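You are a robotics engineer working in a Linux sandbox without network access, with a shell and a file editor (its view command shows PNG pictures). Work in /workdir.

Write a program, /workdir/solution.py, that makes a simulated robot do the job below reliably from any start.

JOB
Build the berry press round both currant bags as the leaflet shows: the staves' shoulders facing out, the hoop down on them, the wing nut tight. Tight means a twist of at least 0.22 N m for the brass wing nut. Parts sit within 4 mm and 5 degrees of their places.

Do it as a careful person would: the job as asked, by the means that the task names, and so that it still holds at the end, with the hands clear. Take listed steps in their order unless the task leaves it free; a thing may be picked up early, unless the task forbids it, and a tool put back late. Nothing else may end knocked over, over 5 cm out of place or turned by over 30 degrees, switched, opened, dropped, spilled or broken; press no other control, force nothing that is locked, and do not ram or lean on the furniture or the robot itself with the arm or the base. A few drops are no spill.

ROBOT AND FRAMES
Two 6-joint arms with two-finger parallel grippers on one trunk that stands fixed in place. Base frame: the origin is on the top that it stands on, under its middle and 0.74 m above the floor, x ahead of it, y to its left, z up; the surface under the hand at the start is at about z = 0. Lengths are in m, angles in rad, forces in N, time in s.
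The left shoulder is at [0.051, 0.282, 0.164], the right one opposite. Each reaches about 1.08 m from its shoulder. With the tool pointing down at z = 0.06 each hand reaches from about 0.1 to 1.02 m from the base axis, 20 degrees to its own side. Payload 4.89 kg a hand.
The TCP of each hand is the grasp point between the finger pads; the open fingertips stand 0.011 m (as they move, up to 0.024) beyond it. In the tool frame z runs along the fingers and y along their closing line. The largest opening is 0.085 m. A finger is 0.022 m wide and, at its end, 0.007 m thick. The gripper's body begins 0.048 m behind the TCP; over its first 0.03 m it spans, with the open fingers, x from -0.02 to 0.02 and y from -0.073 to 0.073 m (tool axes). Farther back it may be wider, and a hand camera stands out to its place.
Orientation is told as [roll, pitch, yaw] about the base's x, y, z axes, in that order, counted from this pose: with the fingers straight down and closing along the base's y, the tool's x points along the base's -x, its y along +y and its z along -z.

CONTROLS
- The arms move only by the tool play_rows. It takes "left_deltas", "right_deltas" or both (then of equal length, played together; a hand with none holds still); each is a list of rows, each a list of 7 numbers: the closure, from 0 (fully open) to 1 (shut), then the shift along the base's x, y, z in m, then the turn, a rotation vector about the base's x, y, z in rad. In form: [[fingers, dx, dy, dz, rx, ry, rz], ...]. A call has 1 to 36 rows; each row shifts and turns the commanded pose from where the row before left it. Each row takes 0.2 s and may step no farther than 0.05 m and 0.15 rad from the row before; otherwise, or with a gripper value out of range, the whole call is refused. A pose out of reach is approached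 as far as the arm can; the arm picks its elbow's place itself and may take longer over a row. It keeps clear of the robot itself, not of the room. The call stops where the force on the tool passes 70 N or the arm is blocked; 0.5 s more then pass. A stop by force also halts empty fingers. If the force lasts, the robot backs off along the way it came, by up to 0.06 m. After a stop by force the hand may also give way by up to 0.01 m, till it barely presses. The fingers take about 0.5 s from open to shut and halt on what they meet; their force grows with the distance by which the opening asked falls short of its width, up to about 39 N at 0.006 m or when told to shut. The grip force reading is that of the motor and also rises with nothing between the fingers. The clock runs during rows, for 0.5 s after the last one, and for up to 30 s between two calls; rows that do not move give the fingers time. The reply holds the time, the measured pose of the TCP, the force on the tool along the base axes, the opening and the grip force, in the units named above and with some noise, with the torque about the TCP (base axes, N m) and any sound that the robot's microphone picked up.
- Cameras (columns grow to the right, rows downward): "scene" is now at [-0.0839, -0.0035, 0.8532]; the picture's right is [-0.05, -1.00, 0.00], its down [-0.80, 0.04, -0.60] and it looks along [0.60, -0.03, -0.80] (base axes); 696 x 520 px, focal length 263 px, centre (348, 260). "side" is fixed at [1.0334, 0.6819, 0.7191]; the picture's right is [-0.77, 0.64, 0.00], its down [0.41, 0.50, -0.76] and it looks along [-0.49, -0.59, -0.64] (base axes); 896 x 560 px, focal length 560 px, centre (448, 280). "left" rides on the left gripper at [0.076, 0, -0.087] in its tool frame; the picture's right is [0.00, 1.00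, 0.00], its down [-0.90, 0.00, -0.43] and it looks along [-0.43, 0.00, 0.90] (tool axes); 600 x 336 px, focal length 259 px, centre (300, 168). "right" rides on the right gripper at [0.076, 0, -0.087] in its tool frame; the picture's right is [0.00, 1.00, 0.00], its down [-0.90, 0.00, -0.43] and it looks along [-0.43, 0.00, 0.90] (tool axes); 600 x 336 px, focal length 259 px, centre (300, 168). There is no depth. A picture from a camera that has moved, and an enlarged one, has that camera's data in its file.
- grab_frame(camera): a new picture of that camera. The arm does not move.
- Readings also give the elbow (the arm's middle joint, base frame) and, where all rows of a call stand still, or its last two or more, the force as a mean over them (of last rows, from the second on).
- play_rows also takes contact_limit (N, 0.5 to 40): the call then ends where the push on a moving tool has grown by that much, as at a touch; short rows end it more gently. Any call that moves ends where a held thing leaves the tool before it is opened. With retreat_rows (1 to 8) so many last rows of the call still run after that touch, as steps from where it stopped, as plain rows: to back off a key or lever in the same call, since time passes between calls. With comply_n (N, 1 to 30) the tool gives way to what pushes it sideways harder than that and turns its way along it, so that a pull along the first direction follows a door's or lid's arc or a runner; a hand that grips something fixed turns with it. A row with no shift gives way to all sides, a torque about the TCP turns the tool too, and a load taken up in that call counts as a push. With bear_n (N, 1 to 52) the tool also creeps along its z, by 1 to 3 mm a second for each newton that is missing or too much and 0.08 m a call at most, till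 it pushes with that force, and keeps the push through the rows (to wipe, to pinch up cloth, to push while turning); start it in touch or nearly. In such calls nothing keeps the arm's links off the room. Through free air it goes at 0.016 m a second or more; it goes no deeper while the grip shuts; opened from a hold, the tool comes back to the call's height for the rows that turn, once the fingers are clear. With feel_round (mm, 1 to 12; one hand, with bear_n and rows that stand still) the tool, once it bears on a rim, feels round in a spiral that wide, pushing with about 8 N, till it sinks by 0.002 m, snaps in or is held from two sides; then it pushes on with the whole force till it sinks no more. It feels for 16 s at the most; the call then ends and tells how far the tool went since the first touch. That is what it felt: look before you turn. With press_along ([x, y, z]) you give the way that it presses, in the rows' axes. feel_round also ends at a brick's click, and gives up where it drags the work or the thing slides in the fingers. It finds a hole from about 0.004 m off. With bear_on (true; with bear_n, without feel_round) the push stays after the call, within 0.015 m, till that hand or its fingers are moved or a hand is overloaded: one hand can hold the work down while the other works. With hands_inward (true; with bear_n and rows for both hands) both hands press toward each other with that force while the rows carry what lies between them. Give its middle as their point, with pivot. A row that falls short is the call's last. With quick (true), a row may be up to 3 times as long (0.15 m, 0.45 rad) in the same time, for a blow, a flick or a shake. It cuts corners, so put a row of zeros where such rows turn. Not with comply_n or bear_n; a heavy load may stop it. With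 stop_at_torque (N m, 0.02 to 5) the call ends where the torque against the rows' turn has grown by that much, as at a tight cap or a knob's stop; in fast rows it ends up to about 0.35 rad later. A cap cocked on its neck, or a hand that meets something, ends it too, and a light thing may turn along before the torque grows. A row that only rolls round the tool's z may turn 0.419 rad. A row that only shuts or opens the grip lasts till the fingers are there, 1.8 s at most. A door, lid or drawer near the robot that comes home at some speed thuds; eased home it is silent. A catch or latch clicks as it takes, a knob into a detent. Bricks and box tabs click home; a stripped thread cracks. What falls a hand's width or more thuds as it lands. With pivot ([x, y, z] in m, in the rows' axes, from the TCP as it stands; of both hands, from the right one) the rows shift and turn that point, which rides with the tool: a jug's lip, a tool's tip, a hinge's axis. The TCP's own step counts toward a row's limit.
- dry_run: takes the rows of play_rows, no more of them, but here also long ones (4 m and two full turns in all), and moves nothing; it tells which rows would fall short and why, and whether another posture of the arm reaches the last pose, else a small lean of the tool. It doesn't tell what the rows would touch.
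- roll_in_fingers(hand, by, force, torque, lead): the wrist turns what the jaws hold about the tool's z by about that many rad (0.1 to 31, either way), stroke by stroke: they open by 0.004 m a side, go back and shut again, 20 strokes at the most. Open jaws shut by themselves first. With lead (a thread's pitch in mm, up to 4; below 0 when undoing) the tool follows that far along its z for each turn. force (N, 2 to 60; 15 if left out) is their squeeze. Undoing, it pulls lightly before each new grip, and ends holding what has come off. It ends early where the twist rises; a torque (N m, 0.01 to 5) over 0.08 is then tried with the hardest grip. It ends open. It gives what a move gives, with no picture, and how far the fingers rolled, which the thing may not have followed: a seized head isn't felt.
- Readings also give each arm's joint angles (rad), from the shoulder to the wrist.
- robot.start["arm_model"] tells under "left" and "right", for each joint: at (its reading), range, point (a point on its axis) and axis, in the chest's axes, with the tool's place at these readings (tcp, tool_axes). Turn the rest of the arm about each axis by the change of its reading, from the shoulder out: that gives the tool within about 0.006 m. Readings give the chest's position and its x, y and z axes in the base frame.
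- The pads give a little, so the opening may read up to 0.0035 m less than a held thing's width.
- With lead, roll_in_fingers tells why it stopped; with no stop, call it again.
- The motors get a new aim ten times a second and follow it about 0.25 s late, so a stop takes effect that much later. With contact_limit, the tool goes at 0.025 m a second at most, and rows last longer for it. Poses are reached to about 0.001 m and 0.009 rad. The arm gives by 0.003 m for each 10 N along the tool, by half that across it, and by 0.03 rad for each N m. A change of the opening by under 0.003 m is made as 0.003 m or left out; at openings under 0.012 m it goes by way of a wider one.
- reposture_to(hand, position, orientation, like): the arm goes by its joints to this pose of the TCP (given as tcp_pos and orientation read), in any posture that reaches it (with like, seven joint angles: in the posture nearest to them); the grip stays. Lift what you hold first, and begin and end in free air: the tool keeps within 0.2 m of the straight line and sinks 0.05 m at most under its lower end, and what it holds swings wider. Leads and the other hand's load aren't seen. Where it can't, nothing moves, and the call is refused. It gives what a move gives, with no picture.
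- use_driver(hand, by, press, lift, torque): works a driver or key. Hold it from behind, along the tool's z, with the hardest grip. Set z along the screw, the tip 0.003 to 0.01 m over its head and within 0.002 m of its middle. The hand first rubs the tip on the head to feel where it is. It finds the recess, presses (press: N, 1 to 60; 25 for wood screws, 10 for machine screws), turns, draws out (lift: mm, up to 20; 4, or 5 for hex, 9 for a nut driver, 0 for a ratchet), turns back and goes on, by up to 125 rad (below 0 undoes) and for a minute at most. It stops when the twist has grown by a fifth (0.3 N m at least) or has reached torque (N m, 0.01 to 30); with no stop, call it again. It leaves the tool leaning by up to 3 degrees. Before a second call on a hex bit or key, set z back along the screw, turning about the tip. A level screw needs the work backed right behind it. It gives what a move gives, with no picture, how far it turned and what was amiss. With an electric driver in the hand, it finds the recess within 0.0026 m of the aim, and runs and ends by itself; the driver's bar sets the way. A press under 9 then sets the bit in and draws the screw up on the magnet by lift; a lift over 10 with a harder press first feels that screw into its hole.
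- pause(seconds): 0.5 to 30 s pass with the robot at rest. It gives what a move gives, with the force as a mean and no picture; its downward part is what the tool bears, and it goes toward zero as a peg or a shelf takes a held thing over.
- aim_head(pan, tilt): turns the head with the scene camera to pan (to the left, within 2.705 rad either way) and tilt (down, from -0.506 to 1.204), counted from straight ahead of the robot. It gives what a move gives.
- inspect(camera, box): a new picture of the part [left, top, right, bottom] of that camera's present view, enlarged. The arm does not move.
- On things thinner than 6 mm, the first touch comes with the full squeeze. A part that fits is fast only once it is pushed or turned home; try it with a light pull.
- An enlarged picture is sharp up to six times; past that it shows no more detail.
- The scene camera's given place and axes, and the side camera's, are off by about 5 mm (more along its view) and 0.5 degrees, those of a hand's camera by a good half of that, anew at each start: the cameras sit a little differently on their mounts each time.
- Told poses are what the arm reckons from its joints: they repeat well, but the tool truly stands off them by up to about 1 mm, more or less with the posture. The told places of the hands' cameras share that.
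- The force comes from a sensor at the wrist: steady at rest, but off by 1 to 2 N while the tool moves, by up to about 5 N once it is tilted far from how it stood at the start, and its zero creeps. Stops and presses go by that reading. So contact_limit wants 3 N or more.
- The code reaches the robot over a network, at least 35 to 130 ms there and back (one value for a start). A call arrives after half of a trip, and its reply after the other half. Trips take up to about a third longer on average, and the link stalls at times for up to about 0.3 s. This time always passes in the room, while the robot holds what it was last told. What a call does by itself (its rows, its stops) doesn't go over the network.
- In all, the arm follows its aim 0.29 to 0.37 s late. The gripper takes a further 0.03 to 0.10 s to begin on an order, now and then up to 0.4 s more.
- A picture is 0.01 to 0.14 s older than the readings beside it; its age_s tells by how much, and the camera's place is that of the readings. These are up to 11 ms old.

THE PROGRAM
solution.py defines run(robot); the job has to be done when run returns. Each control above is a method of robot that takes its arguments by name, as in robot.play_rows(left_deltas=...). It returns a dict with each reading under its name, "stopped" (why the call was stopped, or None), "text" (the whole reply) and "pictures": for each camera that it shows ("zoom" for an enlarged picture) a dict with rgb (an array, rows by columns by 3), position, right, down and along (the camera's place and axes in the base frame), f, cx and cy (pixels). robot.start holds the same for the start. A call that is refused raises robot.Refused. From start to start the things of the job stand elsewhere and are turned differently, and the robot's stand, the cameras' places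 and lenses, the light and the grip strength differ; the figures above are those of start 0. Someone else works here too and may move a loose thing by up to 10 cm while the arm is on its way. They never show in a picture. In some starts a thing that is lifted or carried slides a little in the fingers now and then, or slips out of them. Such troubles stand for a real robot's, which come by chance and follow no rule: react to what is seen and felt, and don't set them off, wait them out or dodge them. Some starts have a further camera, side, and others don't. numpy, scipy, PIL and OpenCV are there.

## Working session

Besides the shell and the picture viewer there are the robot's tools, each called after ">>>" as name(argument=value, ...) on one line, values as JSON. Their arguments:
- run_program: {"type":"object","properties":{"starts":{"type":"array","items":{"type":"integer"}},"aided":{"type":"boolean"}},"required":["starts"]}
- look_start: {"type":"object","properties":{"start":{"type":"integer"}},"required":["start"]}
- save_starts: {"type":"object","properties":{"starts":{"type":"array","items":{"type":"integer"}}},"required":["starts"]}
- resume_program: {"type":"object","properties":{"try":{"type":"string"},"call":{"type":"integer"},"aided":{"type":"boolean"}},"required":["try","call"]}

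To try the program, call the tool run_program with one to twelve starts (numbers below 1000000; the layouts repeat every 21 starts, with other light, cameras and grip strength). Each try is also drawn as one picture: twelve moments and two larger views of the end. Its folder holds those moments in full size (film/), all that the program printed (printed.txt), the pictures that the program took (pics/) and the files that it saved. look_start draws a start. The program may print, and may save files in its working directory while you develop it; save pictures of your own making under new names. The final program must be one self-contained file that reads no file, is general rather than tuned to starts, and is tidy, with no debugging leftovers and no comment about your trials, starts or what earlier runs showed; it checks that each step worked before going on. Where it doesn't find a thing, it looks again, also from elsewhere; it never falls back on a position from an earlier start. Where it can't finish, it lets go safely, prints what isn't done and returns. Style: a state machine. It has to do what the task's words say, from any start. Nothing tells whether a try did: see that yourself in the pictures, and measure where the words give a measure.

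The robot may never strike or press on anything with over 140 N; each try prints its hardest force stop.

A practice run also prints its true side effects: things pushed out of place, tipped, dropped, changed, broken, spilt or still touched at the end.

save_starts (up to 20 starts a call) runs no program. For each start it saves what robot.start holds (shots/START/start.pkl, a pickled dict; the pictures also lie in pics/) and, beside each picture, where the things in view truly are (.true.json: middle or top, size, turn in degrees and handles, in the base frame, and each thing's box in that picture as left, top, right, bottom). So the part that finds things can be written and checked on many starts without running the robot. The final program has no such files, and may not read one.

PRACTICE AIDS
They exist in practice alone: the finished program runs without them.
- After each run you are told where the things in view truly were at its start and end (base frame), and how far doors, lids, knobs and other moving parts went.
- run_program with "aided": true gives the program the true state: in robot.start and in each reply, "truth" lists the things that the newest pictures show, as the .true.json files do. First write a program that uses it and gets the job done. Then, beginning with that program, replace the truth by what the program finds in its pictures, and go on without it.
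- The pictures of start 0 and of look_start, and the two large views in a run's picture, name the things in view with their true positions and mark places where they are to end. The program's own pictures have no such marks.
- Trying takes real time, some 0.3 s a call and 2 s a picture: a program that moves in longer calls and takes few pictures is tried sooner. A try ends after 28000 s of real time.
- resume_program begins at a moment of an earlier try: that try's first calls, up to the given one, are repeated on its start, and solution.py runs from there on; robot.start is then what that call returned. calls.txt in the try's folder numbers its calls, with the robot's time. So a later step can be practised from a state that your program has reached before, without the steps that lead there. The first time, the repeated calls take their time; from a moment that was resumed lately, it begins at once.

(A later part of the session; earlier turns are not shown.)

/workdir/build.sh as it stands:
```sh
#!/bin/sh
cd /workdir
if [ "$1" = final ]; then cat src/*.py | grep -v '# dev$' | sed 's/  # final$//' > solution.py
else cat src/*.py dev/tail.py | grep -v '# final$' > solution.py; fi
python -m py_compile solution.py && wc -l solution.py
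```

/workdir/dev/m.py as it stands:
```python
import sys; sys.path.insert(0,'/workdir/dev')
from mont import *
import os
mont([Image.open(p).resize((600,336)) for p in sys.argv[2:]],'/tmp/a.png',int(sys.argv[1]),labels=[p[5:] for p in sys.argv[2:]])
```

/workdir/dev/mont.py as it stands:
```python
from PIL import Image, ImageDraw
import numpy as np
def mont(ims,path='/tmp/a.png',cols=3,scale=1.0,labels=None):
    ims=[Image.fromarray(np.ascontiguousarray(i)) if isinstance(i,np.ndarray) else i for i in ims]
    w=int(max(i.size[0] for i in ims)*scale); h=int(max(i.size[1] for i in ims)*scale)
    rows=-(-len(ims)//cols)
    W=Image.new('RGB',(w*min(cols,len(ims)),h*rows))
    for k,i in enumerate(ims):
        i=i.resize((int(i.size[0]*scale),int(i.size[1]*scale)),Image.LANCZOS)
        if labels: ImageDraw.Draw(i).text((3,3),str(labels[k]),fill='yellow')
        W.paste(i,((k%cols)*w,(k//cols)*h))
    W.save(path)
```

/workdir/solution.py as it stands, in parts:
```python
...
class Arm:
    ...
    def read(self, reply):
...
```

```bash
cd /workdir && cat src/60_plan.py
```

```text
# ---------------------------------------------------------------- grasps (mm, in each part's frame)

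STEEPEST = 62 * DEG
APPROACH = 30 * MM
THINNEST = 1.5 * MM


class Grasp:
    """The tool's pose on a part, the width between the pads, and how well it holds (1 at best).

    The fingers may close by `play` more than that width.
    """

    def __init__(self, frame, width, worth=1.0, play=4.5 * MM):
        self.frame, self.width, self.worth, self.play = frame, width, worth, play

    def closed_at(self, width):
        """Whether fingers that halt at a width have the part."""
        return max(self.width - self.play, THINNEST) < width < self.width + 2.5 * MM


def pinches(tip, closing, approach, width, worth):
    """The two grasps, one for each side that the camera can be on, with the fingertips round `tip`."""
    tcp = np.array(tip) * MM - fingertip(width * MM) * approach
    return [Grasp(pose(tcp, np.column_stack([np.cross(way, approach), way, approach])), width * MM, worth)
            for way in (closing, -closing)]


def from_above(spots, floor, closing, width, leans):
    """Grasps round each (x, y, worth) that reach down to `floor` and lean about the closing line."""
    grasps = []
    for (x, y, worth), lean in itertools.product(spots, leans):
        approach = turn(closing * lean * DEG) @ -UP
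        tip = np.array([x, y, floor + 11 * abs(np.sin(lean * DEG))]) + 5 * approach * [1, 1, 0]
        grasps += pinches(tip, closing, approach, width, worth - abs(lean) / 150)
    return grasps


def all_round(middles, closing, width, bites):
    """Grasps from every side, with the fingertips by each bite beyond a middle."""
    start = np.roll(closing, 1)
    return [grasp for middle, bite, angle in itertools.product(middles, bites, range(0, 360, 15))
            for approach in [turn(closing * angle * DEG) @ start]
            for grasp in pinches(middle + bite * approach, closing, approach, width, 1 - (max(bites) - bite) / 40)]


def in_sight(grasps):
    """Prefers the grasps whose camera looks at a tall part from the side."""
    return [Grasp(grasp.frame, grasp.width, grasp.worth * (1 if grasp.frame[2, 0] < 0 else 0.6)) for grasp in grasps]


def facing_in(grasps, others=0.0):
    """Prefers the grasps whose camera is on the side of the part's middle, from where it sees the whole part."""
    shares = [1 if grasp.frame[:2, 0] @ grasp.frame[:2, 3] < 0 else others for grasp in grasps]
    return [Grasp(grasp.frame, grasp.width, grasp.worth * share) for grasp, share in zip(grasps, shares) if share]


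def flush(shape, grasp):
    """Whether the fingers close on the faces that the grasp means, and not on a wider piece of the part."""
    return shape.distance(carry(grasp.frame, hand_points(grasp.width + 2 * MM))).min() > 0


def rough_grasps(part):
    """Grasps from above across a part as it lies, whatever edges they meet. The squeeze may turn the part."""
    skin, grasps = (carry(part.frame, part.shape.skin) - part.middle) / MM, []
    for yaw, lean, aside, bite in itertools.product(range(0, 180, 10), (-30, 0, 30), (-24, -12, 0, 12, 24), (9, 15, 21, 27)):
        closing = rot_z(yaw * DEG)[1]
        approach = turn(closing * lean * DEG) @ -UP
        axes = np.column_stack([np.cross(closing, approach), closing, approach])
        strip = (skin @ axes)[np.abs(skin @ axes[:, 0] - aside) < 11]
        depths = strip[:, 2] - strip[:, 2].min(initial=np.inf)
        gripped = strip[depths < bite - 2, 1]
        if len(gripped) and np.ptp(gripped) < 60:
            width, tip = np.ptp(gripped), [aside, (gripped.min() + gripped.max()) / 2, strip[:, 2].min() + bite]
            worth = (width / np.ptp(strip[:, 1])) ** 4 * np.exp(bite / 40 - width / 30 - abs(aside) / 40 - abs(lean) / 100)
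            grasps += pinches(part.middle / MM + axes @ tip, closing, approach, np.ceil(width), worth)
    grasps = sorted(grasps, key=lambda grasp: -grasp.worth)[:600]
    return [Grasp(inverse(part.frame) @ grasp.frame, grasp.width, grasp.worth, grasp.width - 2 * MM) for grasp in grasps]


def both_signs(values):
    return sorted({sign * value for value in values for sign in (1, -1)})


LEANS = both_signs((0, 10, 15, 20, 25, 30, 35))
FITTING = {
    "bag": from_above([(x, 28.3, 1.42 - abs(x) / 50) for x in both_signs((20, 22, 25))], 42, Y_AXIS, 42, LEANS[1:-1]),
    "stave": in_sight(from_above([(-3, y, 1 - abs(y) / 30) for y in (-4, 0, 4)], 76, X_AXIS, 12, LEANS)),
    "hoop": facing_in(from_above([(88, 0, 1), (-88, 0, 1)], 1, Y_AXIS, 14, LEANS)),
    "board": from_above([(x, 28, 1 - abs(x) / 100) for x in both_signs((0, 6, 12, 18, 24))], 14, Y_AXIS, 14, LEANS),
    "block": facing_in(from_above([(x, 0, 1.2 - abs(x) / 100) for x in both_signs((20, 23, 27, 31))], 5, Y_AXIS, 24, LEANS), 0.3),
    "plate": [grasp for yaw in range(0, 180, 36) for grasp in from_above([(0, 0, 1)], 7.5, rot_z(yaw * DEG)[1], 31, [0])],
    "nut": from_above([(0, 0, 1)], 4, Y_AXIS, 31, [0])}
SHIFTING = {
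    "bag": all_round([(x, 29, 35) for x in (-15, 0, 15)], Y_AXIS, 43.6, (-18, -8)) + all_round([(0, 28, 35)], UP, 70, (0, 8)),
    "stave": (all_round([(0, 0, 38), (0, 0, 50), (0, 0, 62), (-3, 0, 76)], Y_AXIS, 30, (-3, 0, 4, 8))
              + all_round([(0, 0, 38), (0, 0, 50), (0, 0, 60)], X_AXIS, 18, (0, 5, 10))),
    "hoop": FITTING["hoop"] + [grasp for yaw in range(30, 360, 20) for spot in [rot_z(yaw * DEG)[0]]
                               for grasp in from_above([(*73.8 * spot[:2], 0.8)], 2, spot, 4, [0])],
    "board": (all_round([(x, 28, 20) for x in (-25, 0, 25)], Y_AXIS, 14, (0, 5)) + all_round([(0, 28, 14)], UP, 28, (0, 6))
              + all_round([(0, 31.9, 6)], Y_AXIS, 47.8, (0, 4))
              + all_round([(-30, 14, 6), (0, 14, 6), (30, 14, 6), (-18, 45, 6), (0, 48, 6), (18, 45, 6)], UP, 12, (0, 4))),
    "block": [grasp for closing in (Y_AXIS, UP) for grasp in all_round([(x, 0, 12) for x in (-25, 0, 25)], closing, 24, (0, 6))],
    "plate": (all_round([(0, 0, 12)], Y_AXIS, 32, (0, 4)) + all_round([(0, 0, 18)], Y_AXIS, 32, (0, 4))
              + all_round([(x, 0, 3) for x in (-28, 0, 28)], Y_AXIS, 35.6, (-2, 1))
              + all_round([(-32, 0, 3), (32, 0, 3)], UP, 6, (0, 4))),
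    "nut": (all_round([(0, 0, 11)], Y_AXIS, 31, (-2, 2, 7)) + all_round([(0, 0, 11)], UP, 22, (0, 6))
            + all_round([(-33, 0, 20), (33, 0, 20)], Y_AXIS, 6.4, (0, 6)))}
SHIFTING = {name: [grasp for grasp in grasps if flush(KINDS[name].shape, grasp)] for name, grasps in SHIFTING.items()}


# ---------------------------------------------------------------- choosing a grasp

SLACKS = np.array([16, 10, 6, 3]) * MM
IN_HAND = np.ones(1), np.zeros(1)


def way_out(tool):
    """The most upward direction in which the open fingers slide off what is between them."""
    return unit(UP - tool[2, 1] * tool[:3, 1])


def tools_at(frame, grasps):
    return frame @ np.array([grasp.frame for grasp in grasps])


def hand_room(ground, tools, grasps, slacks):
    """For each tool pose, how freely the hand opens and leaves (0: not at all, 1: easily), and the opening's best slack."""
    merit, slack = np.zeros(len(grasps)), np.zeros(len(grasps))
    widths = np.array([grasp.width for grasp in grasps])
    backed = np.array([shifted(tool, APPROACH * way_out(tool)) for tool in tools])
    for width in np.unique(widths):
        index = np.flatnonzero(widths == width)
        closed = ground.clearance(spread(tools[index], hand_points(width)))
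        index, closed = index[closed > 0], closed[closed > 0]
        for extra in slacks:
            opening = min(width + extra, WIDEST)
            room = np.min([closed, *(ground.clearance(spread(frames[index], hand_points(opening))) for frames in (tools, backed))], 0)
            value = np.minimum(room, opening / 2 - width / 2) + 0.1 * room
            better = (room > 0) & (value > merit[index])
            merit[index[better]], slack[index[better]] = value[better], extra
    return np.sqrt(np.minimum(merit / (6 * MM), 1.3)), slack


def rated(arm, frame, grasps, ground, slacks=SLACKS):
    """How well each grasp suits a part at a pose (0: not at all), and by how much more to open for it."""
    merit, slack = np.zeros(len(grasps)), np.zeros(len(grasps))
    tools = tools_at(frame, grasps)
    index = np.flatnonzero((-tools[:, 2, 2] > np.cos(STEEPEST)) & (np.abs(tools[:, 2, 1]) < 0.83))
    for lift in (0, 0.05, 0.11):
        if len(index):
            lifted = np.array([shifted(tool, lift * UP) for tool in tools[index]])
            index = index[arm_room(arm, lifted, ground, arm.other.parking) > 0]
    if len(index):
        merit[index], slack[index] = hand_room(ground, tools[index], [grasps[k] for k in index], slacks)
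    return merit, slack


def pick_rating(arm, part, grasps, ground):
    """Rates grasps where a part is now. Those near one that has failed on it count less."""
    merit, slack = rated(arm, part.frame, grasps, ground)
    for k in np.flatnonzero(merit):
        alike = sum(np.dot(apart(grasps[k].frame, failed.frame), (1 / 0.02, 1 / 0.6)) < 1 for failed in part.failed_grasps)
        merit[k] *= grasps[k].worth * 0.5 ** alike
    return merit, slack


def slides_off(shape, frame, grasp, slack):
    """Whether the open hand comes onto the part without touching it."""
    tool = frame @ grasp.frame
    points = hand_points(grasp.width + max(slack, 6 * MM))
    points = carry(inverse(frame), np.vstack([carry(shifted(tool, share * APPROACH * way_out(tool)), points) for share in (0, 0.4, 1)]))
    near = points[np.linalg.norm(points - shape.middle, axis=1) < shape.radius + 2 * MM]
    return not len(near) or shape.distance(near).min() > 1.2 * MM


class Transfer:
    """A grasp that takes a part from where it is to a goal.

    `slot` is its place in the press. Without one the goal is a spot on the table, or a meeting
    in the air where the other hand takes the part with the grasp `onward`.
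    """

    def __init__(self, grasp, pick_slack, goal, place_slack, merit, slot=None, onward=None):
        self.grasp, self.pick_slack, self.goal, self.place_slack = grasp, pick_slack, goal, place_slack
        self.merit, self.slot, self.onward, self.tries = merit, slot, onward, 0


def best_transfer(arm, part, grasps, goals, ground, picks):
    """The best transfer of a part to one of the goals, given as (slot, pose), or None."""
    pick, pick_slack = picks
    index = np.flatnonzero(pick)
    options = []
    for slot, goal in goals if len(index) else ():
        place, place_slack = rated(arm, goal, [grasps[k] for k in index], ground, SLACKS[1:])
        options += [Transfer(grasps[k], pick_slack[k], goal, slack, pick[k] * merit * (0.3 if ground.give else 1), slot)
                    for k, merit, slack in zip(index, place, place_slack) if merit > 0]
    for option in sorted(options, key=lambda option: -option.merit):
        if ((not option.pick_slack or slides_off(part.shape, part.frame, option.grasp, option.pick_slack))
                and slides_off(part.shape, option.goal, option.grasp, option.place_slack)):
            return option
    return None


def free_poses(arm, ground, shape, rest, count=6):
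    """For the level spots on the arm's side of the press with the most room round them, the poses that fit there."""
    middle = next(thing.frame[1, 3] for thing in ground.things if thing.shape is BASE)
    spots = np.array([(x, middle + arm.side * y, 0) for x in np.arange(0.36, 0.62, 0.015) for y in np.arange(0.12, 0.52, 0.015)])
    spots[:, 2] = ground.heights(spots)
    frames, fits = [standing(shape, rot_z(yaw * DEG) @ rest) for yaw in range(0, 360, 30)], []
    for frame in frames:
        under = spots[:, None] + thinned(carry(frame, shape.skin) * [1, 1, 0], 4 * MM)
        rise = ground.heights(under, MARGINS[-1]).max(1) - MARGINS[-1] - ground.heights(under).min(1)
        fits.append((rise < MM) & (spots[:, 2] < 10 * MM))
    crowd = sum(np.maximum(ground.heights(spots[:, None] + layer(circle(reach, 48), 0), MARGINS[-1]) - 0.03, 0).mean(1) / reach
                for reach in (0.04, 0.07, 0.1, 0.14))
    cost = crowd + 0.3 * np.linalg.norm(spots[:, :2] - [0.52, middle + 0.3 * arm.side], axis=1) - 0.2 * np.mean(fits, axis=0)
    chosen = []
    for k in np.argsort(cost):
        if len(chosen) < count and any(fit[k] for fit in fits) and all(np.linalg.norm(spots[k] - spots[j]) > 0.05 for j in chosen):
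            chosen.append(k)
    return [[shifted(frame, spots[k]) for frame, fit in zip(frames, fits) if fit[k]] for k in chosen]


def suit(grasps, rest):
    """Which grasps can set a part down on a rest."""
    tools = tools_at(pose(axes=rest), grasps)
    return (-tools[:, 2, 2] > np.cos(STEEPEST)) & (np.abs(tools[:, 2, 1]) < 0.2)


def onward_grasps(kind, rest):
    """The grasps that take a part on from a rest: into the press if it is upright, else to a more upright rest."""
    if rest[2, 2] > 0.9:
        return FITTING[kind.name]
    grasps = SHIFTING[kind.name]
    useful = np.any([suit(grasps, other) for other in kind.rests if other[2, 2] > rest[2, 2] + 0.5], axis=0)
    return list(itertools.compress(grasps, useful & suit(grasps, rest)))


def set_down(arm, part, grasps, picks, things, lowest=-2):
    """A transfer to a free spot that leaves the part as upright as it can, and easy to take on from there, or None.

    Only rests that are more upright than `lowest` count (1: upright, 0: on a side, -1: upside down).
    """
    ground = Ground(things)
    for rest in sorted(part.kind.rests, key=lambda rest: -rest[2, 2]):
        merit, onward = picks[0] * suit(grasps, rest) * (rest[2, 2] > lowest), onward_grasps(part.kind, rest)
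        merit[np.argsort(-merit)[40:]] = 0
        for goals in free_poses(arm, ground, part.shape, rest) if merit.any() and onward else ():
            promises = [rated(arm, goal, onward, ground)[0].max() for goal in goals]
            goals = [(None, goal) for goal, promise in zip(goals, promises) if promise > 0.7 * max(promises)]
            transfer = best_transfer(arm, part, grasps, goals, ground, (merit, picks[1]))
            if transfer:
                return transfer
    return None


# ---------------------------------------------------------------- passing a part from hand to hand

DRAWN_BACK = pose([0, 0, -0.15])
HANDS_APART = 14 * MM
MEETINGS = np.array([pose(spot, axes) for spot in itertools.product((0.45, 0.55), (-0.15, 0, 0.15), (0.28, 0.36))
                     for axes in Rotation.random(400, random_state=0).as_matrix()])


@functools.lru_cache(maxsize=None)
def hand_models(width):
    """A hand that holds a width, as a search tree, and the points that it sweeps as it opens and draws back."""
    swept = [hand_points(width + slack) - back * UP for slack, back in ((0, 0), (SLACKS[0], 0), (SLACKS[0], 0.03))]
    return cKDTree(hand_points(width)), thinned(np.vstack(swept), 6 * MM)


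def hand_gap(one, other):
    """The least gap between two hands while a part passes from one's grasp to the other's."""
    return min(hand_models(a.width)[0].query(carry(inverse(a.frame) @ b.frame, hand_models(b.width)[1]),
                                             distance_upper_bound=0.03)[0].min() for a, b in ((one, other), (other, one)))


def meeting(arm, hold, take, ground):
    """A pose of the part at which both arms reach their grasps and can draw back from them, or None."""
    sides = [(arm, MEETINGS @ hold.frame), (arm.other, MEETINGS @ take.frame)]
    reached = np.all([posture(each.side, frames, -0.2)[0] for each, tools in sides for frames in (tools, tools @ DRAWN_BACK)], 0)
    awkward = np.maximum(sides[0][1][:, 2, 2], sides[1][1][:, 2, 2]) + MEETINGS[:, 2, 3]
    for k in sorted(np.flatnonzero(reached), key=awkward.__getitem__)[:150]:
        if all(arm_room(each, tools[k:k + 1] @ DRAWN_BACK, ground, others[k])[0] > 10 * MM
               and ground.depth(spread(np.array([tools[k], tools[k] @ DRAWN_BACK]), hand_points(WIDEST)), TRAVEL_MARGIN).max() < -0.02
               for (each, tools), (_, others) in (sides, sides[::-1])):
            return MEETINGS[k]
    return None


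def pass_on(arm, part, grasps, picks, things):
    """A transfer to a meeting with the other hand, which takes the part so that it can stand it upright, or None."""
    def free_to_pass(grasp, frame, slack):
        head_on = pose(axes=DOWN) @ inverse(grasp.frame)
        return slides_off(part.shape, frame, grasp, slack) and slides_off(part.shape, head_on, grasp, SLACKS[0])

    holds = [k for k in np.flatnonzero(picks[0]) if free_to_pass(grasps[k], part.frame, picks[1][k])]
    if not holds:
        return None
    ground, takes = Ground(things), FITTING[part.kind.name] + SHIFTING[part.kind.name]
    takes = [grasp for grasp in itertools.compress(takes, suit(takes, UPRIGHT)) if free_to_pass(grasp, np.eye(4), SLACKS[1])]
    spots = [goals[k] for goals in free_poses(arm.other, ground, part.shape, UPRIGHT, 1) for k in (0, len(goals) // 2)]
    worths = np.max([np.zeros(len(takes)), *(rated(arm.other, spot, takes, ground, SLACKS[1:2])[0] for spot in spots)], axis=0)
    pairs = [(picks[0][k] * worth * take.worth * (1 - take.frame[2, 2]) / 2, k, take)
             for k in holds for take, worth in zip(takes, worths) if worth > 0 and take.frame[:3, 2] @ grasps[k].frame[:3, 2] < 0.4]
    free = (pair for pair in sorted(pairs, key=first, reverse=True)[:2000] if hand_gap(grasps[pair[1]], pair[2]) > HANDS_APART)
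    for merit, k, take in itertools.islice(free, 20):
        goal = meeting(arm, grasps[k], take, ground)
        if goal is not None:
            return Transfer(grasps[k], picks[1][k], goal, SLACKS[0], merit, onward=take)
    return None
```

>>> run_program(starts=[92,93,94,95,96,97,98])

```text
start 92: the program ran to its end; ended at 1307 s after 646 calls; force stops 0; side effects: none; picture: runs/040_start92/film.png
truly, at the start (base frame, m): red press base middle [0.482, -0.055, 0.099], turned 90.0 degrees; oak press stave middle [0.402, -0.467, 0.056], turned 180.0 degrees; oak press stave middle [0.538, -0.289, 0.056], turned -172.0 degrees; oak press stave middle [0.322, -0.227, 0.048], turned 94.0 degrees; oak press stave middle [0.402, -0.299, 0.056], turned 180.0 degrees; oak press stave middle [0.353, -0.291, 0.048], turned -105.0 degrees; oak press stave middle [0.519, -0.489, 0.056], turned 170.0 degrees; oak press stave middle [0.623, -0.454, 0.056], turned 153.0 degrees; oak press stave middle [0.347, -0.345, 0.048], turned -74.0 degrees; oak press stave middle [0.467, -0.299, 0.056], turned 0.0 degrees; oak press stave middle [0.434, -0.242, 0.056], turned 102.0 degrees; muslin currant bag middle [0.62, -0.225, 0.043], turned -150.0 degrees; half-round press board middle [0.617, 0.388, 0.022], turned 55.0 degrees; dark press block middle [0.397, 0.389, 0.02], turned 15.0 degrees; muslin currant bag middle [0.517, -0.384, 0.043], turned 108.0 degrees; half-round press board middle [0.609, 0.183, 0.022], turned -90.0 degrees
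truly, at the end (base frame, m): red press base middle [0.482, -0.055, 0.099], turned 90.0 degrees; oak press stave middle [0.512, -0.109, 0.078], turned -53.0 degrees; oak press stave middle [0.511, 0.0, 0.078], turned 55.0 degrees; oak press stave middle [0.432, -0.001, 0.078], turned 126.0 degrees; oak press stave middle [0.408, -0.035, 0.078], turned 163.0 degrees; oak press stave middle [0.536, -0.075, 0.078], turned -18.0 degrees; oak press stave middle [0.473, -0.122, 0.078], turned -89.0 degrees; oak press stave middle [0.433, -0.109, 0.078], turned -126.0 degrees; oak press stave middle [0.408, -0.076, 0.078], turned -161.0 degrees; oak press stave middle [0.536, -0.033, 0.078], turned 19.0 degrees; oak press stave middle [0.472, 0.012, 0.078], turned 90.0 degrees; muslin currant bag middle [0.502, -0.053, 0.065], turned -89.0 degrees; half-round press board middle [0.504, -0.055, 0.114], turned -89.0 degrees; dark press block middle [0.472, -0.03, 0.14], turned -89.0 degrees; muslin currant bag middle [0.441, -0.055, 0.065], turned 90.0 degrees; half-round press board middle [0.439, -0.056, 0.114], turned 91.0 degrees
  final hoop 0 0.65 0.632 0.596
  final board 0 0.684 0.718 0.808
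  final board 1 0.672 0.579 0.659
  final block 0 0.606 0.638 0.757
  final block 1 0.702 0.359 0.723
  final plate 0 0.759 0.493 0.388
The press is built and its nut is tight.

start 93: the program ran to its end; ended at 1672 s after 825 calls; force stops 0; side effects: none; picture: runs/040_start93/film.png
truly, at the start (base frame, m): red press base middle [0.472, -0.1, 0.099], turned 90.0 degrees; oak press stave middle [0.519, -0.629, 0.009], turned 142.0 degrees; oak press stave middle [0.567, -0.212, 0.015], turned -18.0 degrees; oak press stave middle [0.402, -0.405, 0.056], turned 180.0 degrees; oak press stave middle [0.402, -0.349, 0.056], turned 180.0 degrees; oak press stave middle [0.402, -0.293, 0.056], turned 180.0 degrees; oak press stave middle [0.628, -0.516, 0.056], turned -75.0 degrees; oak press stave middle [0.467, -0.461, 0.056], turned 0.0 degrees; oak press stave middle [0.349, -0.363, 0.048], turned 5.0 degrees; oak press stave middle [0.467, -0.349, 0.056], turned 0.0 degrees; oak press stave middle [0.345, -0.244, 0.015], turned -148.0 degrees; muslin currant bag middle [0.553, -0.351, 0.043], turned 92.0 degrees; half-round press board middle [0.643, 0.294, 0.022], turned -105.0 degrees; dark press block middle [0.562, 0.36, 0.02], turned -31.0 degrees; muslin currant bag middle [0.55, -0.475, 0.043], turned -90.0 degrees; half-round press board middle [0.603, 0.142, 0.022], turned -92.0 degrees
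truly, at the end (base frame, m): red press base middle [0.472, -0.1, 0.099], turned 90.0 degrees; oak press stave middle [0.526, -0.121, 0.078], turned -18.0 degrees; oak press stave middle [0.462, -0.167, 0.078], turned -90.0 degrees; oak press stave middle [0.398, -0.12, 0.078], turned -161.0 degrees; oak press stave middle [0.423, -0.045, 0.078], turned 126.0 degrees; oak press stave middle [0.462, -0.033, 0.078], turned 90.0 degrees; oak press stave middle [0.423, -0.154, 0.078], turned -126.0 degrees; oak press stave middle [0.399, -0.079, 0.078], turned 162.0 degrees; oak press stave middle [0.526, -0.079, 0.078], turned 19.0 degrees; oak press stave middle [0.502, -0.046, 0.078], turned 54.0 degrees; oak press stave middle [0.501, -0.154, 0.078], turned -54.0 degrees; muslin currant bag middle [0.432, -0.099, 0.065], turned 89.0 degrees; half-round press board middle [0.43, -0.1, 0.114], turned 90.0 degrees; dark press block middle [0.462, -0.125, 0.14], turned 91.0 degrees; muslin currant bag middle [0.494, -0.101, 0.065], turned -90.0 degrees; half-round press board middle [0.495, -0.1, 0.114], turned -90.0 degrees
!! Setback the stave is not where it was
  final hoop 0 0.712 0.25 0.346
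  final board 0 0.706 0.385 0.246
  final board 1 0.678 1.22 0.63
  final block 0 0.659 0.645 0.502
  final block 1 0.745 0.677 0.448
  final plate 0 0.794 0.911 0.645
The press is built and its nut is tight.

start 94: the program ran to its end; ended at 1682 s after 937 calls; force stops 0; side effects: none; picture: runs/040_start94/film.png
truly, at the start (base frame, m): red press base middle [0.458, -0.121, 0.099], turned -91.0 degrees; oak press stave middle [0.634, -0.641, 0.009], turned 61.0 degrees; oak press stave middle [0.402, -0.461, 0.056], turned -180.0 degrees; oak press stave middle [0.35, -0.402, 0.048], turned -69.0 degrees; oak press stave middle [0.349, -0.274, 0.048], turned -180.0 degrees; oak press stave middle [0.428, -0.368, 0.056], turned 1.0 degrees; oak press stave middle [0.565, -0.599, 0.009], turned 116.0 degrees; oak press stave middle [0.506, -0.615, 0.015], turned 172.0 degrees; oak press stave middle [0.345, -0.355, 0.048], turned 17.0 degrees; oak press stave middle [0.467, -0.349, 0.056], turned 0.0 degrees; oak press stave middle [0.467, -0.293, 0.056], turned 0.0 degrees; muslin currant bag middle [0.525, -0.364, 0.043], turned -84.0 degrees; half-round press board middle [0.606, 0.274, 0.022], turned 93.0 degrees; dark press block middle [0.469, 0.336, 0.02], turned 17.0 degrees; muslin currant bag middle [0.595, -0.494, 0.043], turned 3.0 degrees; half-round press board middle [0.618, 0.13, 0.022], turned -87.0 degrees
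truly, at the end (base frame, m): red press base middle [0.458, -0.121, 0.099], turned -91.0 degrees; oak press stave middle [0.506, -0.177, 0.078], turned -55.0 degrees; oak press stave middle [0.428, -0.175, 0.078], turned -127.0 degrees; oak press stave middle [0.404, -0.141, 0.078], turned -163.0 degrees; oak press stave middle [0.508, -0.068, 0.078], turned 52.0 degrees; oak press stave middle [0.405, -0.099, 0.078], turned 161.0 degrees; oak press stave middle [0.466, -0.188, 0.078], turned -92.0 degrees; oak press stave middle [0.53, -0.144, 0.078], turned -19.0 degrees; oak press stave middle [0.532, -0.102, 0.078], turned 17.0 degrees; oak press stave middle [0.429, -0.066, 0.078], turned 125.0 degrees; oak press stave middle [0.469, -0.054, 0.078], turned 88.0 degrees; muslin currant bag middle [0.437, -0.118, 0.065], turned 87.0 degrees; half-round press board middle [0.5, -0.122, 0.114], turned -92.0 degrees; dark press block middle [0.468, -0.147, 0.14], turned -90.0 degrees; muslin currant bag middle [0.497, -0.123, 0.065], turned -90.0 degrees; half-round press board middle [0.435, -0.12, 0.114], turned 89.0 degrees
!! Setback the right arm did not arrive: stopped in row 13 (right hand): the held thing left the tool; the commanded pose is now the measured one
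!! Setback the right arm did not arrive: stopped in row 24 (right hand): the held thing left the tool; the commanded pose is now the measured one
!! Setback the right arm did not arrive: stopped in row 24 (right hand): the held thing left the tool; the commanded pose is now the measured one
!! Setback the left arm did not arrive: stopped in row 4 (left hand): the held thing left the tool; the commanded pose is now the measured one
!! Setback the block is not where it was
  final hoop 0 0.736 0.878 0.374
  final board 0 0.751 1.11 0.714
  final board 1 0.72 1.1 0.875
  final block 0 0.764 0.701 0.462
  final block 1 0.687 0.712 0.633
  final plate 0 0.799 0.323 0.568
The press is built and its nut is tight.

start 95: the program ran to its end; ended at 1292 s after 672 calls; force stops 0; side effects: none; picture: runs/040_start95/film.png
truly, at the start (base frame, m): red press base middle [0.472, -0.1, 0.099], turned 90.0 degrees; oak press stave middle [0.402, -0.517, 0.056], turned -180.0 degrees; oak press stave middle [0.402, -0.461, 0.056], turned -180.0 degrees; oak press stave middle [0.402, -0.405, 0.056], turned -180.0 degrees; oak press stave middle [0.349, -0.404, 0.048], turned -143.0 degrees; oak press stave middle [0.402, -0.293, 0.056], turned -180.0 degrees; oak press stave middle [0.547, -0.39, 0.056], turned -125.0 degrees; oak press stave middle [0.644, -0.298, 0.056], turned -116.0 degrees; oak press stave middle [0.343, -0.336, 0.048], turned -35.0 degrees; oak press stave middle [0.363, -0.285, 0.048], turned -21.0 degrees; oak press stave middle [0.437, -0.399, 0.056], turned -173.0 degrees; muslin currant bag middle [0.537, -0.302, 0.043], turned 97.0 degrees; half-round press board middle [0.629, 0.316, 0.022], turned -83.0 degrees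; dark press block middle [0.449, 0.366, 0.019], turned 37.0 degrees; muslin currant bag middle [0.511, -0.483, 0.043], turned 67.0 degrees; half-round press board middle [0.649, 0.101, 0.022], turned 95.0 degrees
truly, at the end (base frame, m): red press base middle [0.472, -0.1, 0.099], turned 90.0 degrees; oak press stave middle [0.462, -0.166, 0.078], turned -90.0 degrees; oak press stave middle [0.423, -0.154, 0.078], turned -126.0 degrees; oak press stave middle [0.526, -0.12, 0.078], turned -17.0 degrees; oak press stave middle [0.501, -0.154, 0.078], turned -54.0 degrees; oak press stave middle [0.462, -0.033, 0.078], turned 90.0 degrees; oak press stave middle [0.399, -0.079, 0.078], turned 162.0 degrees; oak press stave middle [0.423, -0.045, 0.078], turned 127.0 degrees; oak press stave middle [0.526, -0.079, 0.078], turned 17.0 degrees; oak press stave middle [0.502, -0.046, 0.078], turned 54.0 degrees; oak press stave middle [0.399, -0.121, 0.078], turned -162.0 degrees; muslin currant bag middle [0.493, -0.099, 0.065], turned -88.0 degrees; half-round press board middle [0.495, -0.099, 0.114], turned -90.0 degrees; dark press block middle [0.463, -0.126, 0.14], turned 154.0 degrees; muslin currant bag middle [0.431, -0.1, 0.065], turned 90.0 degrees; half-round press board middle [0.431, -0.1, 0.114], turned 90.0 degrees
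!! Setback the left arm did not arrive: stopped in row 14 (left hand): the held thing left the tool; the commanded pose is now the measured one
  final hoop 0 0.69 1 0.458
  final board 0 0.693 0.538 0.485
  final board 1 0.675 1.18 0.411
  final block 0 0.656 1.07 1.49
  final block 1 0.714 0.717 0.427
  final plate 0 0.701 1.25 1.44
The press is built and its nut is tight.

start 96: the program ran to its end; ended at 1597 s after 781 calls; force stops 0; side effects: none; picture: runs/040_start96/film.png
truly, at the start (base frame, m): red press base middle [0.472, 0.0, 0.099], turned 90.0 degrees; oak press stave middle [0.444, -0.125, 0.042], turned -6.0 degrees; oak press stave middle [0.606, -0.432, 0.056], turned -123.0 degrees; oak press stave middle [0.314, -0.268, 0.009], turned -67.0 degrees; oak press stave middle [0.402, -0.249, 0.056], turned -180.0 degrees; oak press stave middle [0.402, -0.193, 0.056], turned -180.0 degrees; oak press stave middle [0.494, -0.443, 0.056], turned -177.0 degrees; oak press stave middle [0.658, -0.104, 0.009], turned -151.0 degrees; oak press stave middle [0.467, -0.305, 0.056], turned 0.0 degrees; oak press stave middle [0.352, -0.175, 0.048], turned -58.0 degrees; oak press stave middle [0.355, -0.223, 0.048], turned 66.0 degrees; muslin currant bag middle [0.546, -0.235, 0.043], turned 90.0 degrees; half-round press board middle [0.593, 0.462, 0.021], turned -80.0 degrees; dark press block middle [0.367, 0.438, 0.019], turned -91.0 degrees; muslin currant bag middle [0.55, -0.375, 0.043], turned -90.0 degrees; half-round press board middle [0.648, 0.225, 0.022], turned 119.0 degrees
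truly, at the end (base frame, m): red press base middle [0.472, 0.0, 0.099], turned 90.0 degrees; oak press stave middle [0.501, -0.054, 0.078], turned -54.0 degrees; oak press stave middle [0.398, -0.021, 0.078], turned -161.0 degrees; oak press stave middle [0.462, -0.067, 0.078], turned -90.0 degrees; oak press stave middle [0.422, 0.055, 0.078], turned 126.0 degrees; oak press stave middle [0.462, 0.067, 0.078], turned 90.0 degrees; oak press stave middle [0.526, -0.021, 0.078], turned -18.0 degrees; oak press stave middle [0.422, -0.054, 0.078], turned -126.0 degrees; oak press stave middle [0.526, 0.02, 0.078], turned 18.0 degrees; oak press stave middle [0.501, 0.054, 0.078], turned 54.0 degrees; oak press stave middle [0.398, 0.021, 0.078], turned 161.0 degrees; muslin currant bag middle [0.492, 0.002, 0.065], turned -89.0 degrees; half-round press board middle [0.43, 0.0, 0.114], turned 90.0 degrees; dark press block middle [0.463, -0.025, 0.14], turned -90.0 degrees; muslin currant bag middle [0.431, 0.001, 0.065], turned 90.0 degrees; half-round press board middle [0.495, -0.001, 0.114], turned -90.0 degrees
!! Setback the right arm did not arrive: stopped in row 4 (right hand): the held thing left the tool; the commanded pose is now the measured one
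  final hoop 0 0.694 1.44 0.651
  final board 0 0.654 0.647 0.391
  final board 1 0.645 0.967 0.316
  final block 0 0.633 0.53 0.584
  final block 1 0.762 1.01 0.94
  final plate 0 0.76 0.725 0.711
The press is built and its nut is tight.

start 97: the program ran to its end; ended at 1665 s after 853 calls; force stops 0; side effects: none; picture: runs/040_start97/film.png
truly, at the start (base frame, m): red press base middle [0.472, 0.1, 0.099], turned 90.0 degrees; oak press stave middle [0.441, -0.435, 0.01], turned 164.0 degrees; oak press stave middle [0.469, -0.05, 0.048], turned 93.0 degrees; oak press stave middle [0.314, -0.231, 0.009], turned -63.0 degrees; oak press stave middle [0.402, -0.149, 0.056], turned -180.0 degrees; oak press stave middle [0.346, -0.092, 0.048], turned -175.0 degrees; oak press stave middle [0.595, -0.277, 0.056], turned 72.0 degrees; oak press stave middle [0.363, -0.025, 0.013], turned 90.0 degrees; oak press stave middle [0.434, -0.21, 0.056], turned -143.0 degrees; oak press stave middle [0.467, -0.149, 0.056], turned 0.0 degrees; oak press stave middle [0.347, -0.154, 0.048], turned 2.0 degrees; muslin currant bag middle [0.547, -0.112, 0.043], turned 48.0 degrees; half-round press board middle [0.659, 0.555, 0.018], turned -83.0 degrees; dark press block middle [0.491, 0.562, 0.019], turned 114.0 degrees; muslin currant bag middle [0.581, -0.364, 0.041], turned -50.0 degrees; half-round press board middle [0.654, 0.399, 0.02], turned -161.0 degrees
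truly, at the end (base frame, m): red press base middle [0.472, 0.1, 0.099], turned 90.0 degrees; oak press stave middle [0.462, 0.033, 0.078], turned -90.0 degrees; oak press stave middle [0.462, 0.167, 0.078], turned 90.0 degrees; oak press stave middle [0.501, 0.046, 0.078], turned -54.0 degrees; oak press stave middle [0.526, 0.121, 0.078], turned 18.0 degrees; oak press stave middle [0.502, 0.154, 0.078], turned 54.0 degrees; oak press stave middle [0.526, 0.079, 0.078], turned -18.0 degrees; oak press stave middle [0.423, 0.046, 0.078], turned -126.0 degrees; oak press stave middle [0.398, 0.08, 0.078], turned -162.0 degrees; oak press stave middle [0.423, 0.154, 0.078], turned 126.0 degrees; oak press stave middle [0.399, 0.121, 0.078], turned 162.0 degrees; muslin currant bag middle [0.492, 0.098, 0.065], turned -90.0 degrees; half-round press board middle [0.429, 0.1, 0.114], turned 90.0 degrees; dark press block middle [0.463, 0.125, 0.14], turned 157.0 degrees; muslin currant bag middle [0.432, 0.1, 0.065], turned 89.0 degrees; half-round press board middle [0.495, 0.1, 0.114], turned -90.0 degrees
!! Setback the stave did not come up
!! Setback the left arm did not arrive: stopped in row 7 (left hand): the held thing left the tool; the commanded pose is now the measured one
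  final hoop 0 0.748 0.944 0.393
  final board 0 0.743 0.945 0.804
  final board 1 0.722 1.06 0.671
  final block 0 0.678 0.552 0.272
  final block 1 0.752 1.5 0.745
  final plate 0 0.808 0.945 0.603
The press is built and its nut is tight.

start 98: the program ran to its end; ended at 1399 s after 713 calls; force stops 0; side effects: none; picture: runs/040_start98/film.png
truly, at the start (base frame, m): red press base middle [0.509, -0.003, 0.099], turned 91.0 degrees; oak press stave middle [0.567, -0.532, 0.009], turned 66.0 degrees; oak press stave middle [0.313, -0.429, 0.009], turned -34.0 degrees; oak press stave middle [0.352, -0.319, 0.048], turned -130.0 degrees; oak press stave middle [0.355, -0.182, 0.048], turned -149.0 degrees; oak press stave middle [0.402, -0.193, 0.056], turned -180.0 degrees; oak press stave middle [0.505, -0.464, 0.048], turned 92.0 degrees; oak press stave middle [0.547, -0.288, 0.056], turned -172.0 degrees; oak press stave middle [0.467, -0.305, 0.056], turned 0.0 degrees; oak press stave middle [0.467, -0.249, 0.056], turned 0.0 degrees; oak press stave middle [0.467, -0.193, 0.056], turned 0.0 degrees; muslin currant bag middle [0.579, -0.181, 0.043], turned 147.0 degrees; half-round press board middle [0.636, 0.467, 0.02], turned -65.0 degrees; dark press block middle [0.515, 0.439, 0.02], turned -175.0 degrees; muslin currant bag middle [0.55, -0.375, 0.043], turned -90.0 degrees; half-round press board middle [0.648, 0.216, 0.022], turned -69.0 degrees
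truly, at the end (base frame, m): red press base middle [0.509, -0.003, 0.099], turned 91.0 degrees; oak press stave middle [0.46, -0.059, 0.078], turned -125.0 degrees; oak press stave middle [0.5, -0.07, 0.078], turned -89.0 degrees; oak press stave middle [0.435, -0.025, 0.078], turned -160.0 degrees; oak press stave middle [0.459, 0.05, 0.078], turned 127.0 degrees; oak press stave middle [0.538, 0.051, 0.078], turned 54.0 degrees; oak press stave middle [0.539, -0.057, 0.078], turned -54.0 degrees; oak press stave middle [0.435, 0.016, 0.078], turned 163.0 degrees; oak press stave middle [0.563, -0.024, 0.078], turned -17.0 degrees; oak press stave middle [0.562, 0.018, 0.078], turned 19.0 degrees; oak press stave middle [0.498, 0.063, 0.078], turned 91.0 degrees; muslin currant bag middle [0.529, -0.005, 0.065], turned -90.0 degrees; half-round press board middle [0.465, -0.004, 0.114], turned 92.0 degrees; dark press block middle [0.5, -0.028, 0.14], turned 91.0 degrees; muslin currant bag middle [0.468, -0.004, 0.065], turned 91.0 degrees; half-round press board middle [0.531, -0.004, 0.114], turned -89.0 degrees
  final hoop 0 0.706 0.78 0.475
  final board 0 0.749 1.55 1.55
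  final board 1 0.662 0.83 0.337
  final block 0 0.693 1.17 0.0694
  final block 1 0.72 1.25 0.391
  final plate 0 0.783 0.668 1.02
The press is built and its nut is tight.
```

```bash
cd /workdir; for s in 95 97; do echo "--- $s"; grep -E '== block|!!|stock|reconsider block' runs/040_start$s/log.txt | cut -c1-130; ls runs/040_start$s/*.jpg | awk -F/ '{print $3}' | tail -32 | tr '\n' ' '; done
```

```text
--- 95
  41    99 stock right missing {'hoop': 1, 'board': 2, 'block': 2, 'nut': 1}
  79   149 stock left missing {}
 454   667 == block 1 left [0.463 0.273 0.02] merit 0.611 16 10 give 0 t 880.9
 477   699 == block 0 left [0.45 0.367 0.019] merit 0.731 16 10 give 0 t 924.5
 488   712 !! Setback the left arm did not arrive: stopped in row 14 (left hand): the held thing left the tool; the commanded pose
 523   743 stock left missing {}
 523   745 == block 0 left [0.415 0.266 0.02] merit 0.571 16 10 give 0 t 982.5
o0447_put.jpg o0454_review.jpg o0460_approach.jpg o0466_held.jpg o0467_base.jpg o0476_base.jpg o0477_put.jpg o0483_approach.jpg o0523_review.jpg o0523_stock.jpg o0529_approach.jpg o0535_held.jpg o0536_base.jpg o0545_base.jpg o0546_put.jpg o0553_review.jpg o0560_approach.jpg o0566_held.jpg o0567_base.jpg o0577_base.jpg o0578_put.jpg o0585_approach.jpg o0592_held.jpg o0593_base.jpg o0603_nut.jpg o0611_nut.jpg o0619_nut.jpg o0627_nut.jpg o0635_nut.jpg o0643_nut.jpg o0651_nut.jpg o0669_final.jpg --- 97
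  39   112 stock right missing {'hoop': 1, 'board': 2, 'block': 2, 'nut': 1}
  77   177 stock left missing {}
 395   622 !! Setback the stave did not come up
 430   661 stock right missing {}
 626   954 == block 0 left [0.653 0.281 0.017] merit 0.731 16 10 give 0 t 1209.9
 650   989 == block 1 left [0.491 0.562 0.019] merit 0.571 16 10 give 0 t 1262.1
 662  1005 !! Setback the left arm did not arrive: stopped in row 7 (left hand): the held thing left the tool; the commanded pose 
 697  1035 stock left missing {}
 697  1037 == block 1 left [0.409 0.544 0.02] merit 0.571 16 10 give 0 t 1327.3
o0619_put.jpg o0626_review.jpg o0632_approach.jpg o0639_held.jpg o0640_base.jpg o0649_base.jpg o0650_put.jpg o0657_approach.jpg o0697_review.jpg o0697_stock.jpg o0704_approach.jpg o0710_held.jpg o0711_base.jpg o0720_base.jpg o0721_put.jpg o0728_review.jpg o0735_approach.jpg o0742_held.jpg o0743_base.jpg o0753_base.jpg o0754_put.jpg o0761_approach.jpg o0768_held.jpg o0769_base.jpg o0778_nut.jpg o0786_nut.jpg o0794_nut.jpg o0802_nut.jpg o0810_nut.jpg o0818_nut.jpg o0826_nut.jpg o0841_final.jpg 
```

```bash
cd /workdir && A=runs/040_start95; B=runs/040_start97; python dev/m.py 3 $A/o0483_approach.jpg $A/o0529_approach.jpg $A/o0546_put.jpg $B/o0657_approach.jpg $B/o0704_approach.jpg $B/o0721_put.jpg $A/o0553_review.jpg $B/o0728_review.jpg $A/o0669_final.jpg
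```

```text
(no output)
```

View /tmp/a.png

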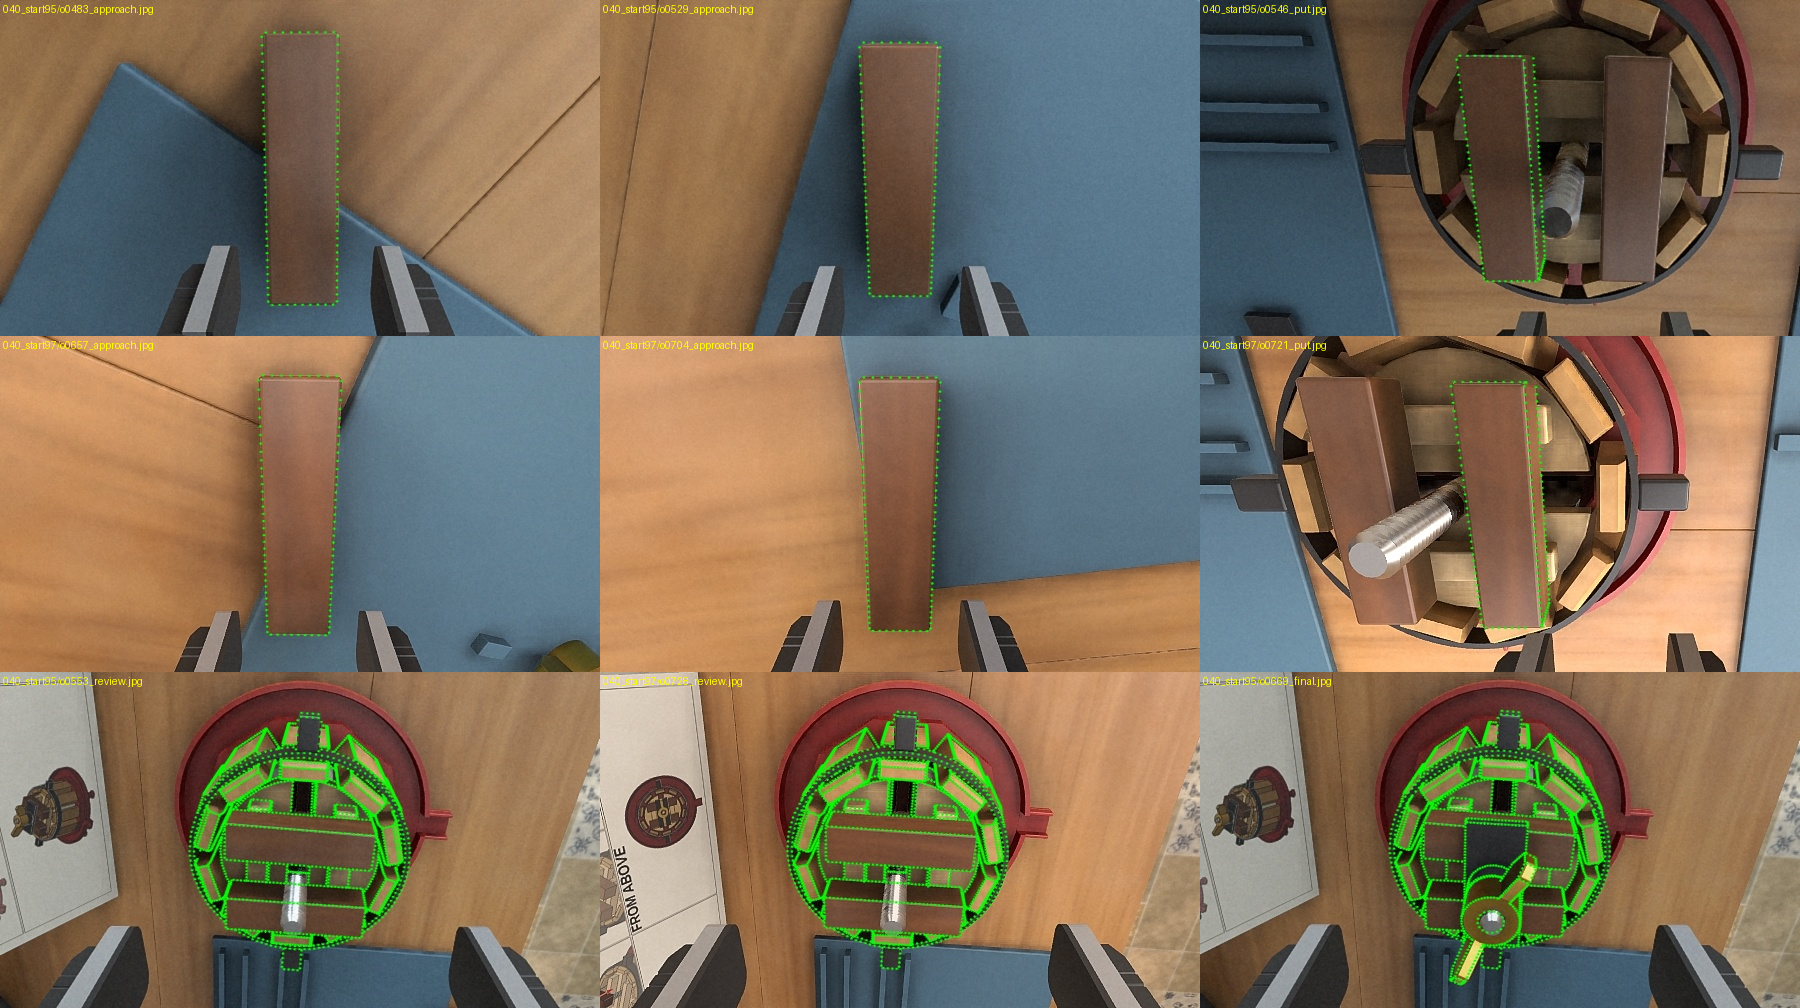

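```bash
cd /workdir && ./build.sh final && awk '{ if (length($0)>120) c++; if (length($0)>130) d++; if (length($0)>m) m=length($0) } END {print c, d, m}' solution.py && python dev/names.py; python -m pyflakes solution.py 2>&1 | head; python - <<'EOF'
import ast,builtins
t=ast.parse(open('/workdir/solution.py').read())
top={n.name for n in t.body if isinstance(n,(ast.FunctionDef,ast.ClassDef))}|set(dir(builtins))
def walk(f,name):
    seen=set()
    for n in ast.walk(f):
        v=n.id if isinstance(n,ast.Name) and isinstance(n.ctx,ast.Store) else n.arg if isinstance(n,ast.arg) else None
        if v in top and v!='_' and v not in seen: seen.add(v); print(name,v,n.lineno)
for n in t.body:
    if isinstance(n,ast.ClassDef):
        for m in n.body: walk(m,n.name+'.'+getattr(m,'name',''))
    else: walk(n,getattr(n,'name',''))
EOF
for f in runs/0[34]*_start*/log.txt; do grep -m1 leaflet $f | awk '{print $4}'; done | sort -n | head -5; grep -h ' leaflet ' runs/03[3-9]*/log.txt runs/04*/log.txt | awk '{print $4}' | sort -n | head -12 | tr '\n' ' '; grep -n '#' solution.py | grep -v '# ----' 
```

```text
2354 solution.py
65 10 136
unused globals ['flush', 'run']
unused attrs ['force']
unknown attrs ['FULL']
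python3.13: No module named pyflakes
apart first 62
layer outline 112
prism outline 116
Shape.__init__ first 192
View.responses spread 378
Edges.match between 453
outline items 920
free_poses fit 1399
0.648
0.669
0.68
0.684
0.701
0.648 0.669 0.669 0.671 0.673 0.678 0.68 0.682 0.684 0.688 0.698 0.7 
```

```bash
cd /workdir && awk 'length($0)>120 {print NR": "length($0)": "$0}' solution.py | cut -c1-165 | wc -l;  awk 'length($0)>128 {print NR": "$0}' solution.py; python -c "import black" ; python -c "import autopep8"; python -c "import yapf"
```

```text
65
715:         """Shuts the fingers and tells whether they have the part. Wide ones reach out as they shut, so they stop short if not."""
991:     over = [np.all(np.abs(carry(inverse(mat.frame), points)[:, :2]) < half, axis=1) for mat in things if mat.shape in (RACK, TRAY)]
996:     """Fits a part from a guess, and again from higher up if it sinks in. Gives the score, less if it still does, and the pose."""
1001:         frame = fit(views, shape, shifted(frame, depth * toward / max(toward[2], 0.05)), others, reaches, np.minimum(give, LEVEL))
1036:         if unit(view.eye - points[0]) @ guess[:3, 2] > 0.4 and (view.holds(pixels) & view.unhidden(points, others)).mean() > 0.8:
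1047:         frame = max((slide(views, shape, frame @ pose(axes=rot_z(angle * DEG)), shifts, slack) for angle in angles), key=first)[1]
1115:         slid = sorted((slide(views, kind.shape, frame, shifts, 1.2 * MM, others) for _, frame in guesses[:40]), key=first, reverse=True)
1268:     "block": facing_in(from_above([(x, 0, 1.2 - abs(x) / 100) for x in both_signs((20, 23, 27, 31))], 5, Y_AXIS, 24, LEANS), 0.3),
1280:     "block": [grasp for closing in (Y_AXIS, UP) for grasp in all_round([(x, 0, 12) for x in (-25, 0, 25)], closing, 24, (0, 6))],
1315:             room = np.min([closed, *(ground.clearance(spread(frames[index], hand_points(opening))) for frames in (tools, backed))], 0)
1349:     points = carry(inverse(frame), np.vstack([carry(shifted(tool, share * APPROACH * way_out(tool)), points) for share in (0, 0.4, 1)]))
1385:     spots = np.array([(x, middle + arm.side * y, 0) for x in np.arange(0.36, 0.62, 0.015) for y in np.arange(0.12, 0.52, 0.015)])
1397:         if len(chosen) < count and any(fit[k] for fit in fits) and all(np.linalg.norm(spots[k] - spots[j]) > 0.05 for j in chosen):
1459:     reached = np.all([posture(each.side, frames, -0.2)[0] for each, tools in sides for frames in (tools, tools @ DRAWN_BACK)], 0)
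1463:                and ground.depth(spread(np.array([tools[k], tools[k] @ DRAWN_BACK]), hand_points(WIDEST)), TRAVEL_MARGIN).max() < -0.02
1483:              for k in holds for take, worth in zip(takes, worths) if worth > 0 and take.frame[:3, 2] @ grasps[k].frame[:3, 2] < 0.4]
1739:         frame = max((slide(views, NUT, place @ pose(axes=rot_z(angle * DEG)), heights, MM) for angle in range(0, 180, 5)), key=first)[1]
1749:         doubles = [other for other in self.loose if other.kind is part.kind and np.linalg.norm(other.middle - part.middle) < 15 * MM]
1750:         score, part.frame = follow_part(views, part, [other for other in self.parts() if other not in doubles], 2.5 * MM, SETTLED)
1966:         """Measures the part in close views, of which the newest has to show it by itself. Tells whether it fits beyond doubt."""
2004:         twists = [rot_y(swing * DEG) @ turn(twist * DEG * self.held[:3, 2]) for swing in (-4, 0, 4) for twist in range(-15, 16, 3)]Traceback (most recent call last):
  File "<string>", line 1, in <module>
    import black
ModuleNotFoundError: No module named 'black'
Traceback (most recent call last):
  File "<string>", line 1, in <module>
    import autopep8
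ModuleNotFoundError: No module named 'autopep8'
Traceback (most recent call last):
  File "<string>", line 1, in <module>
    import yapf
ModuleNotFoundError: No module named 'yapf'
```

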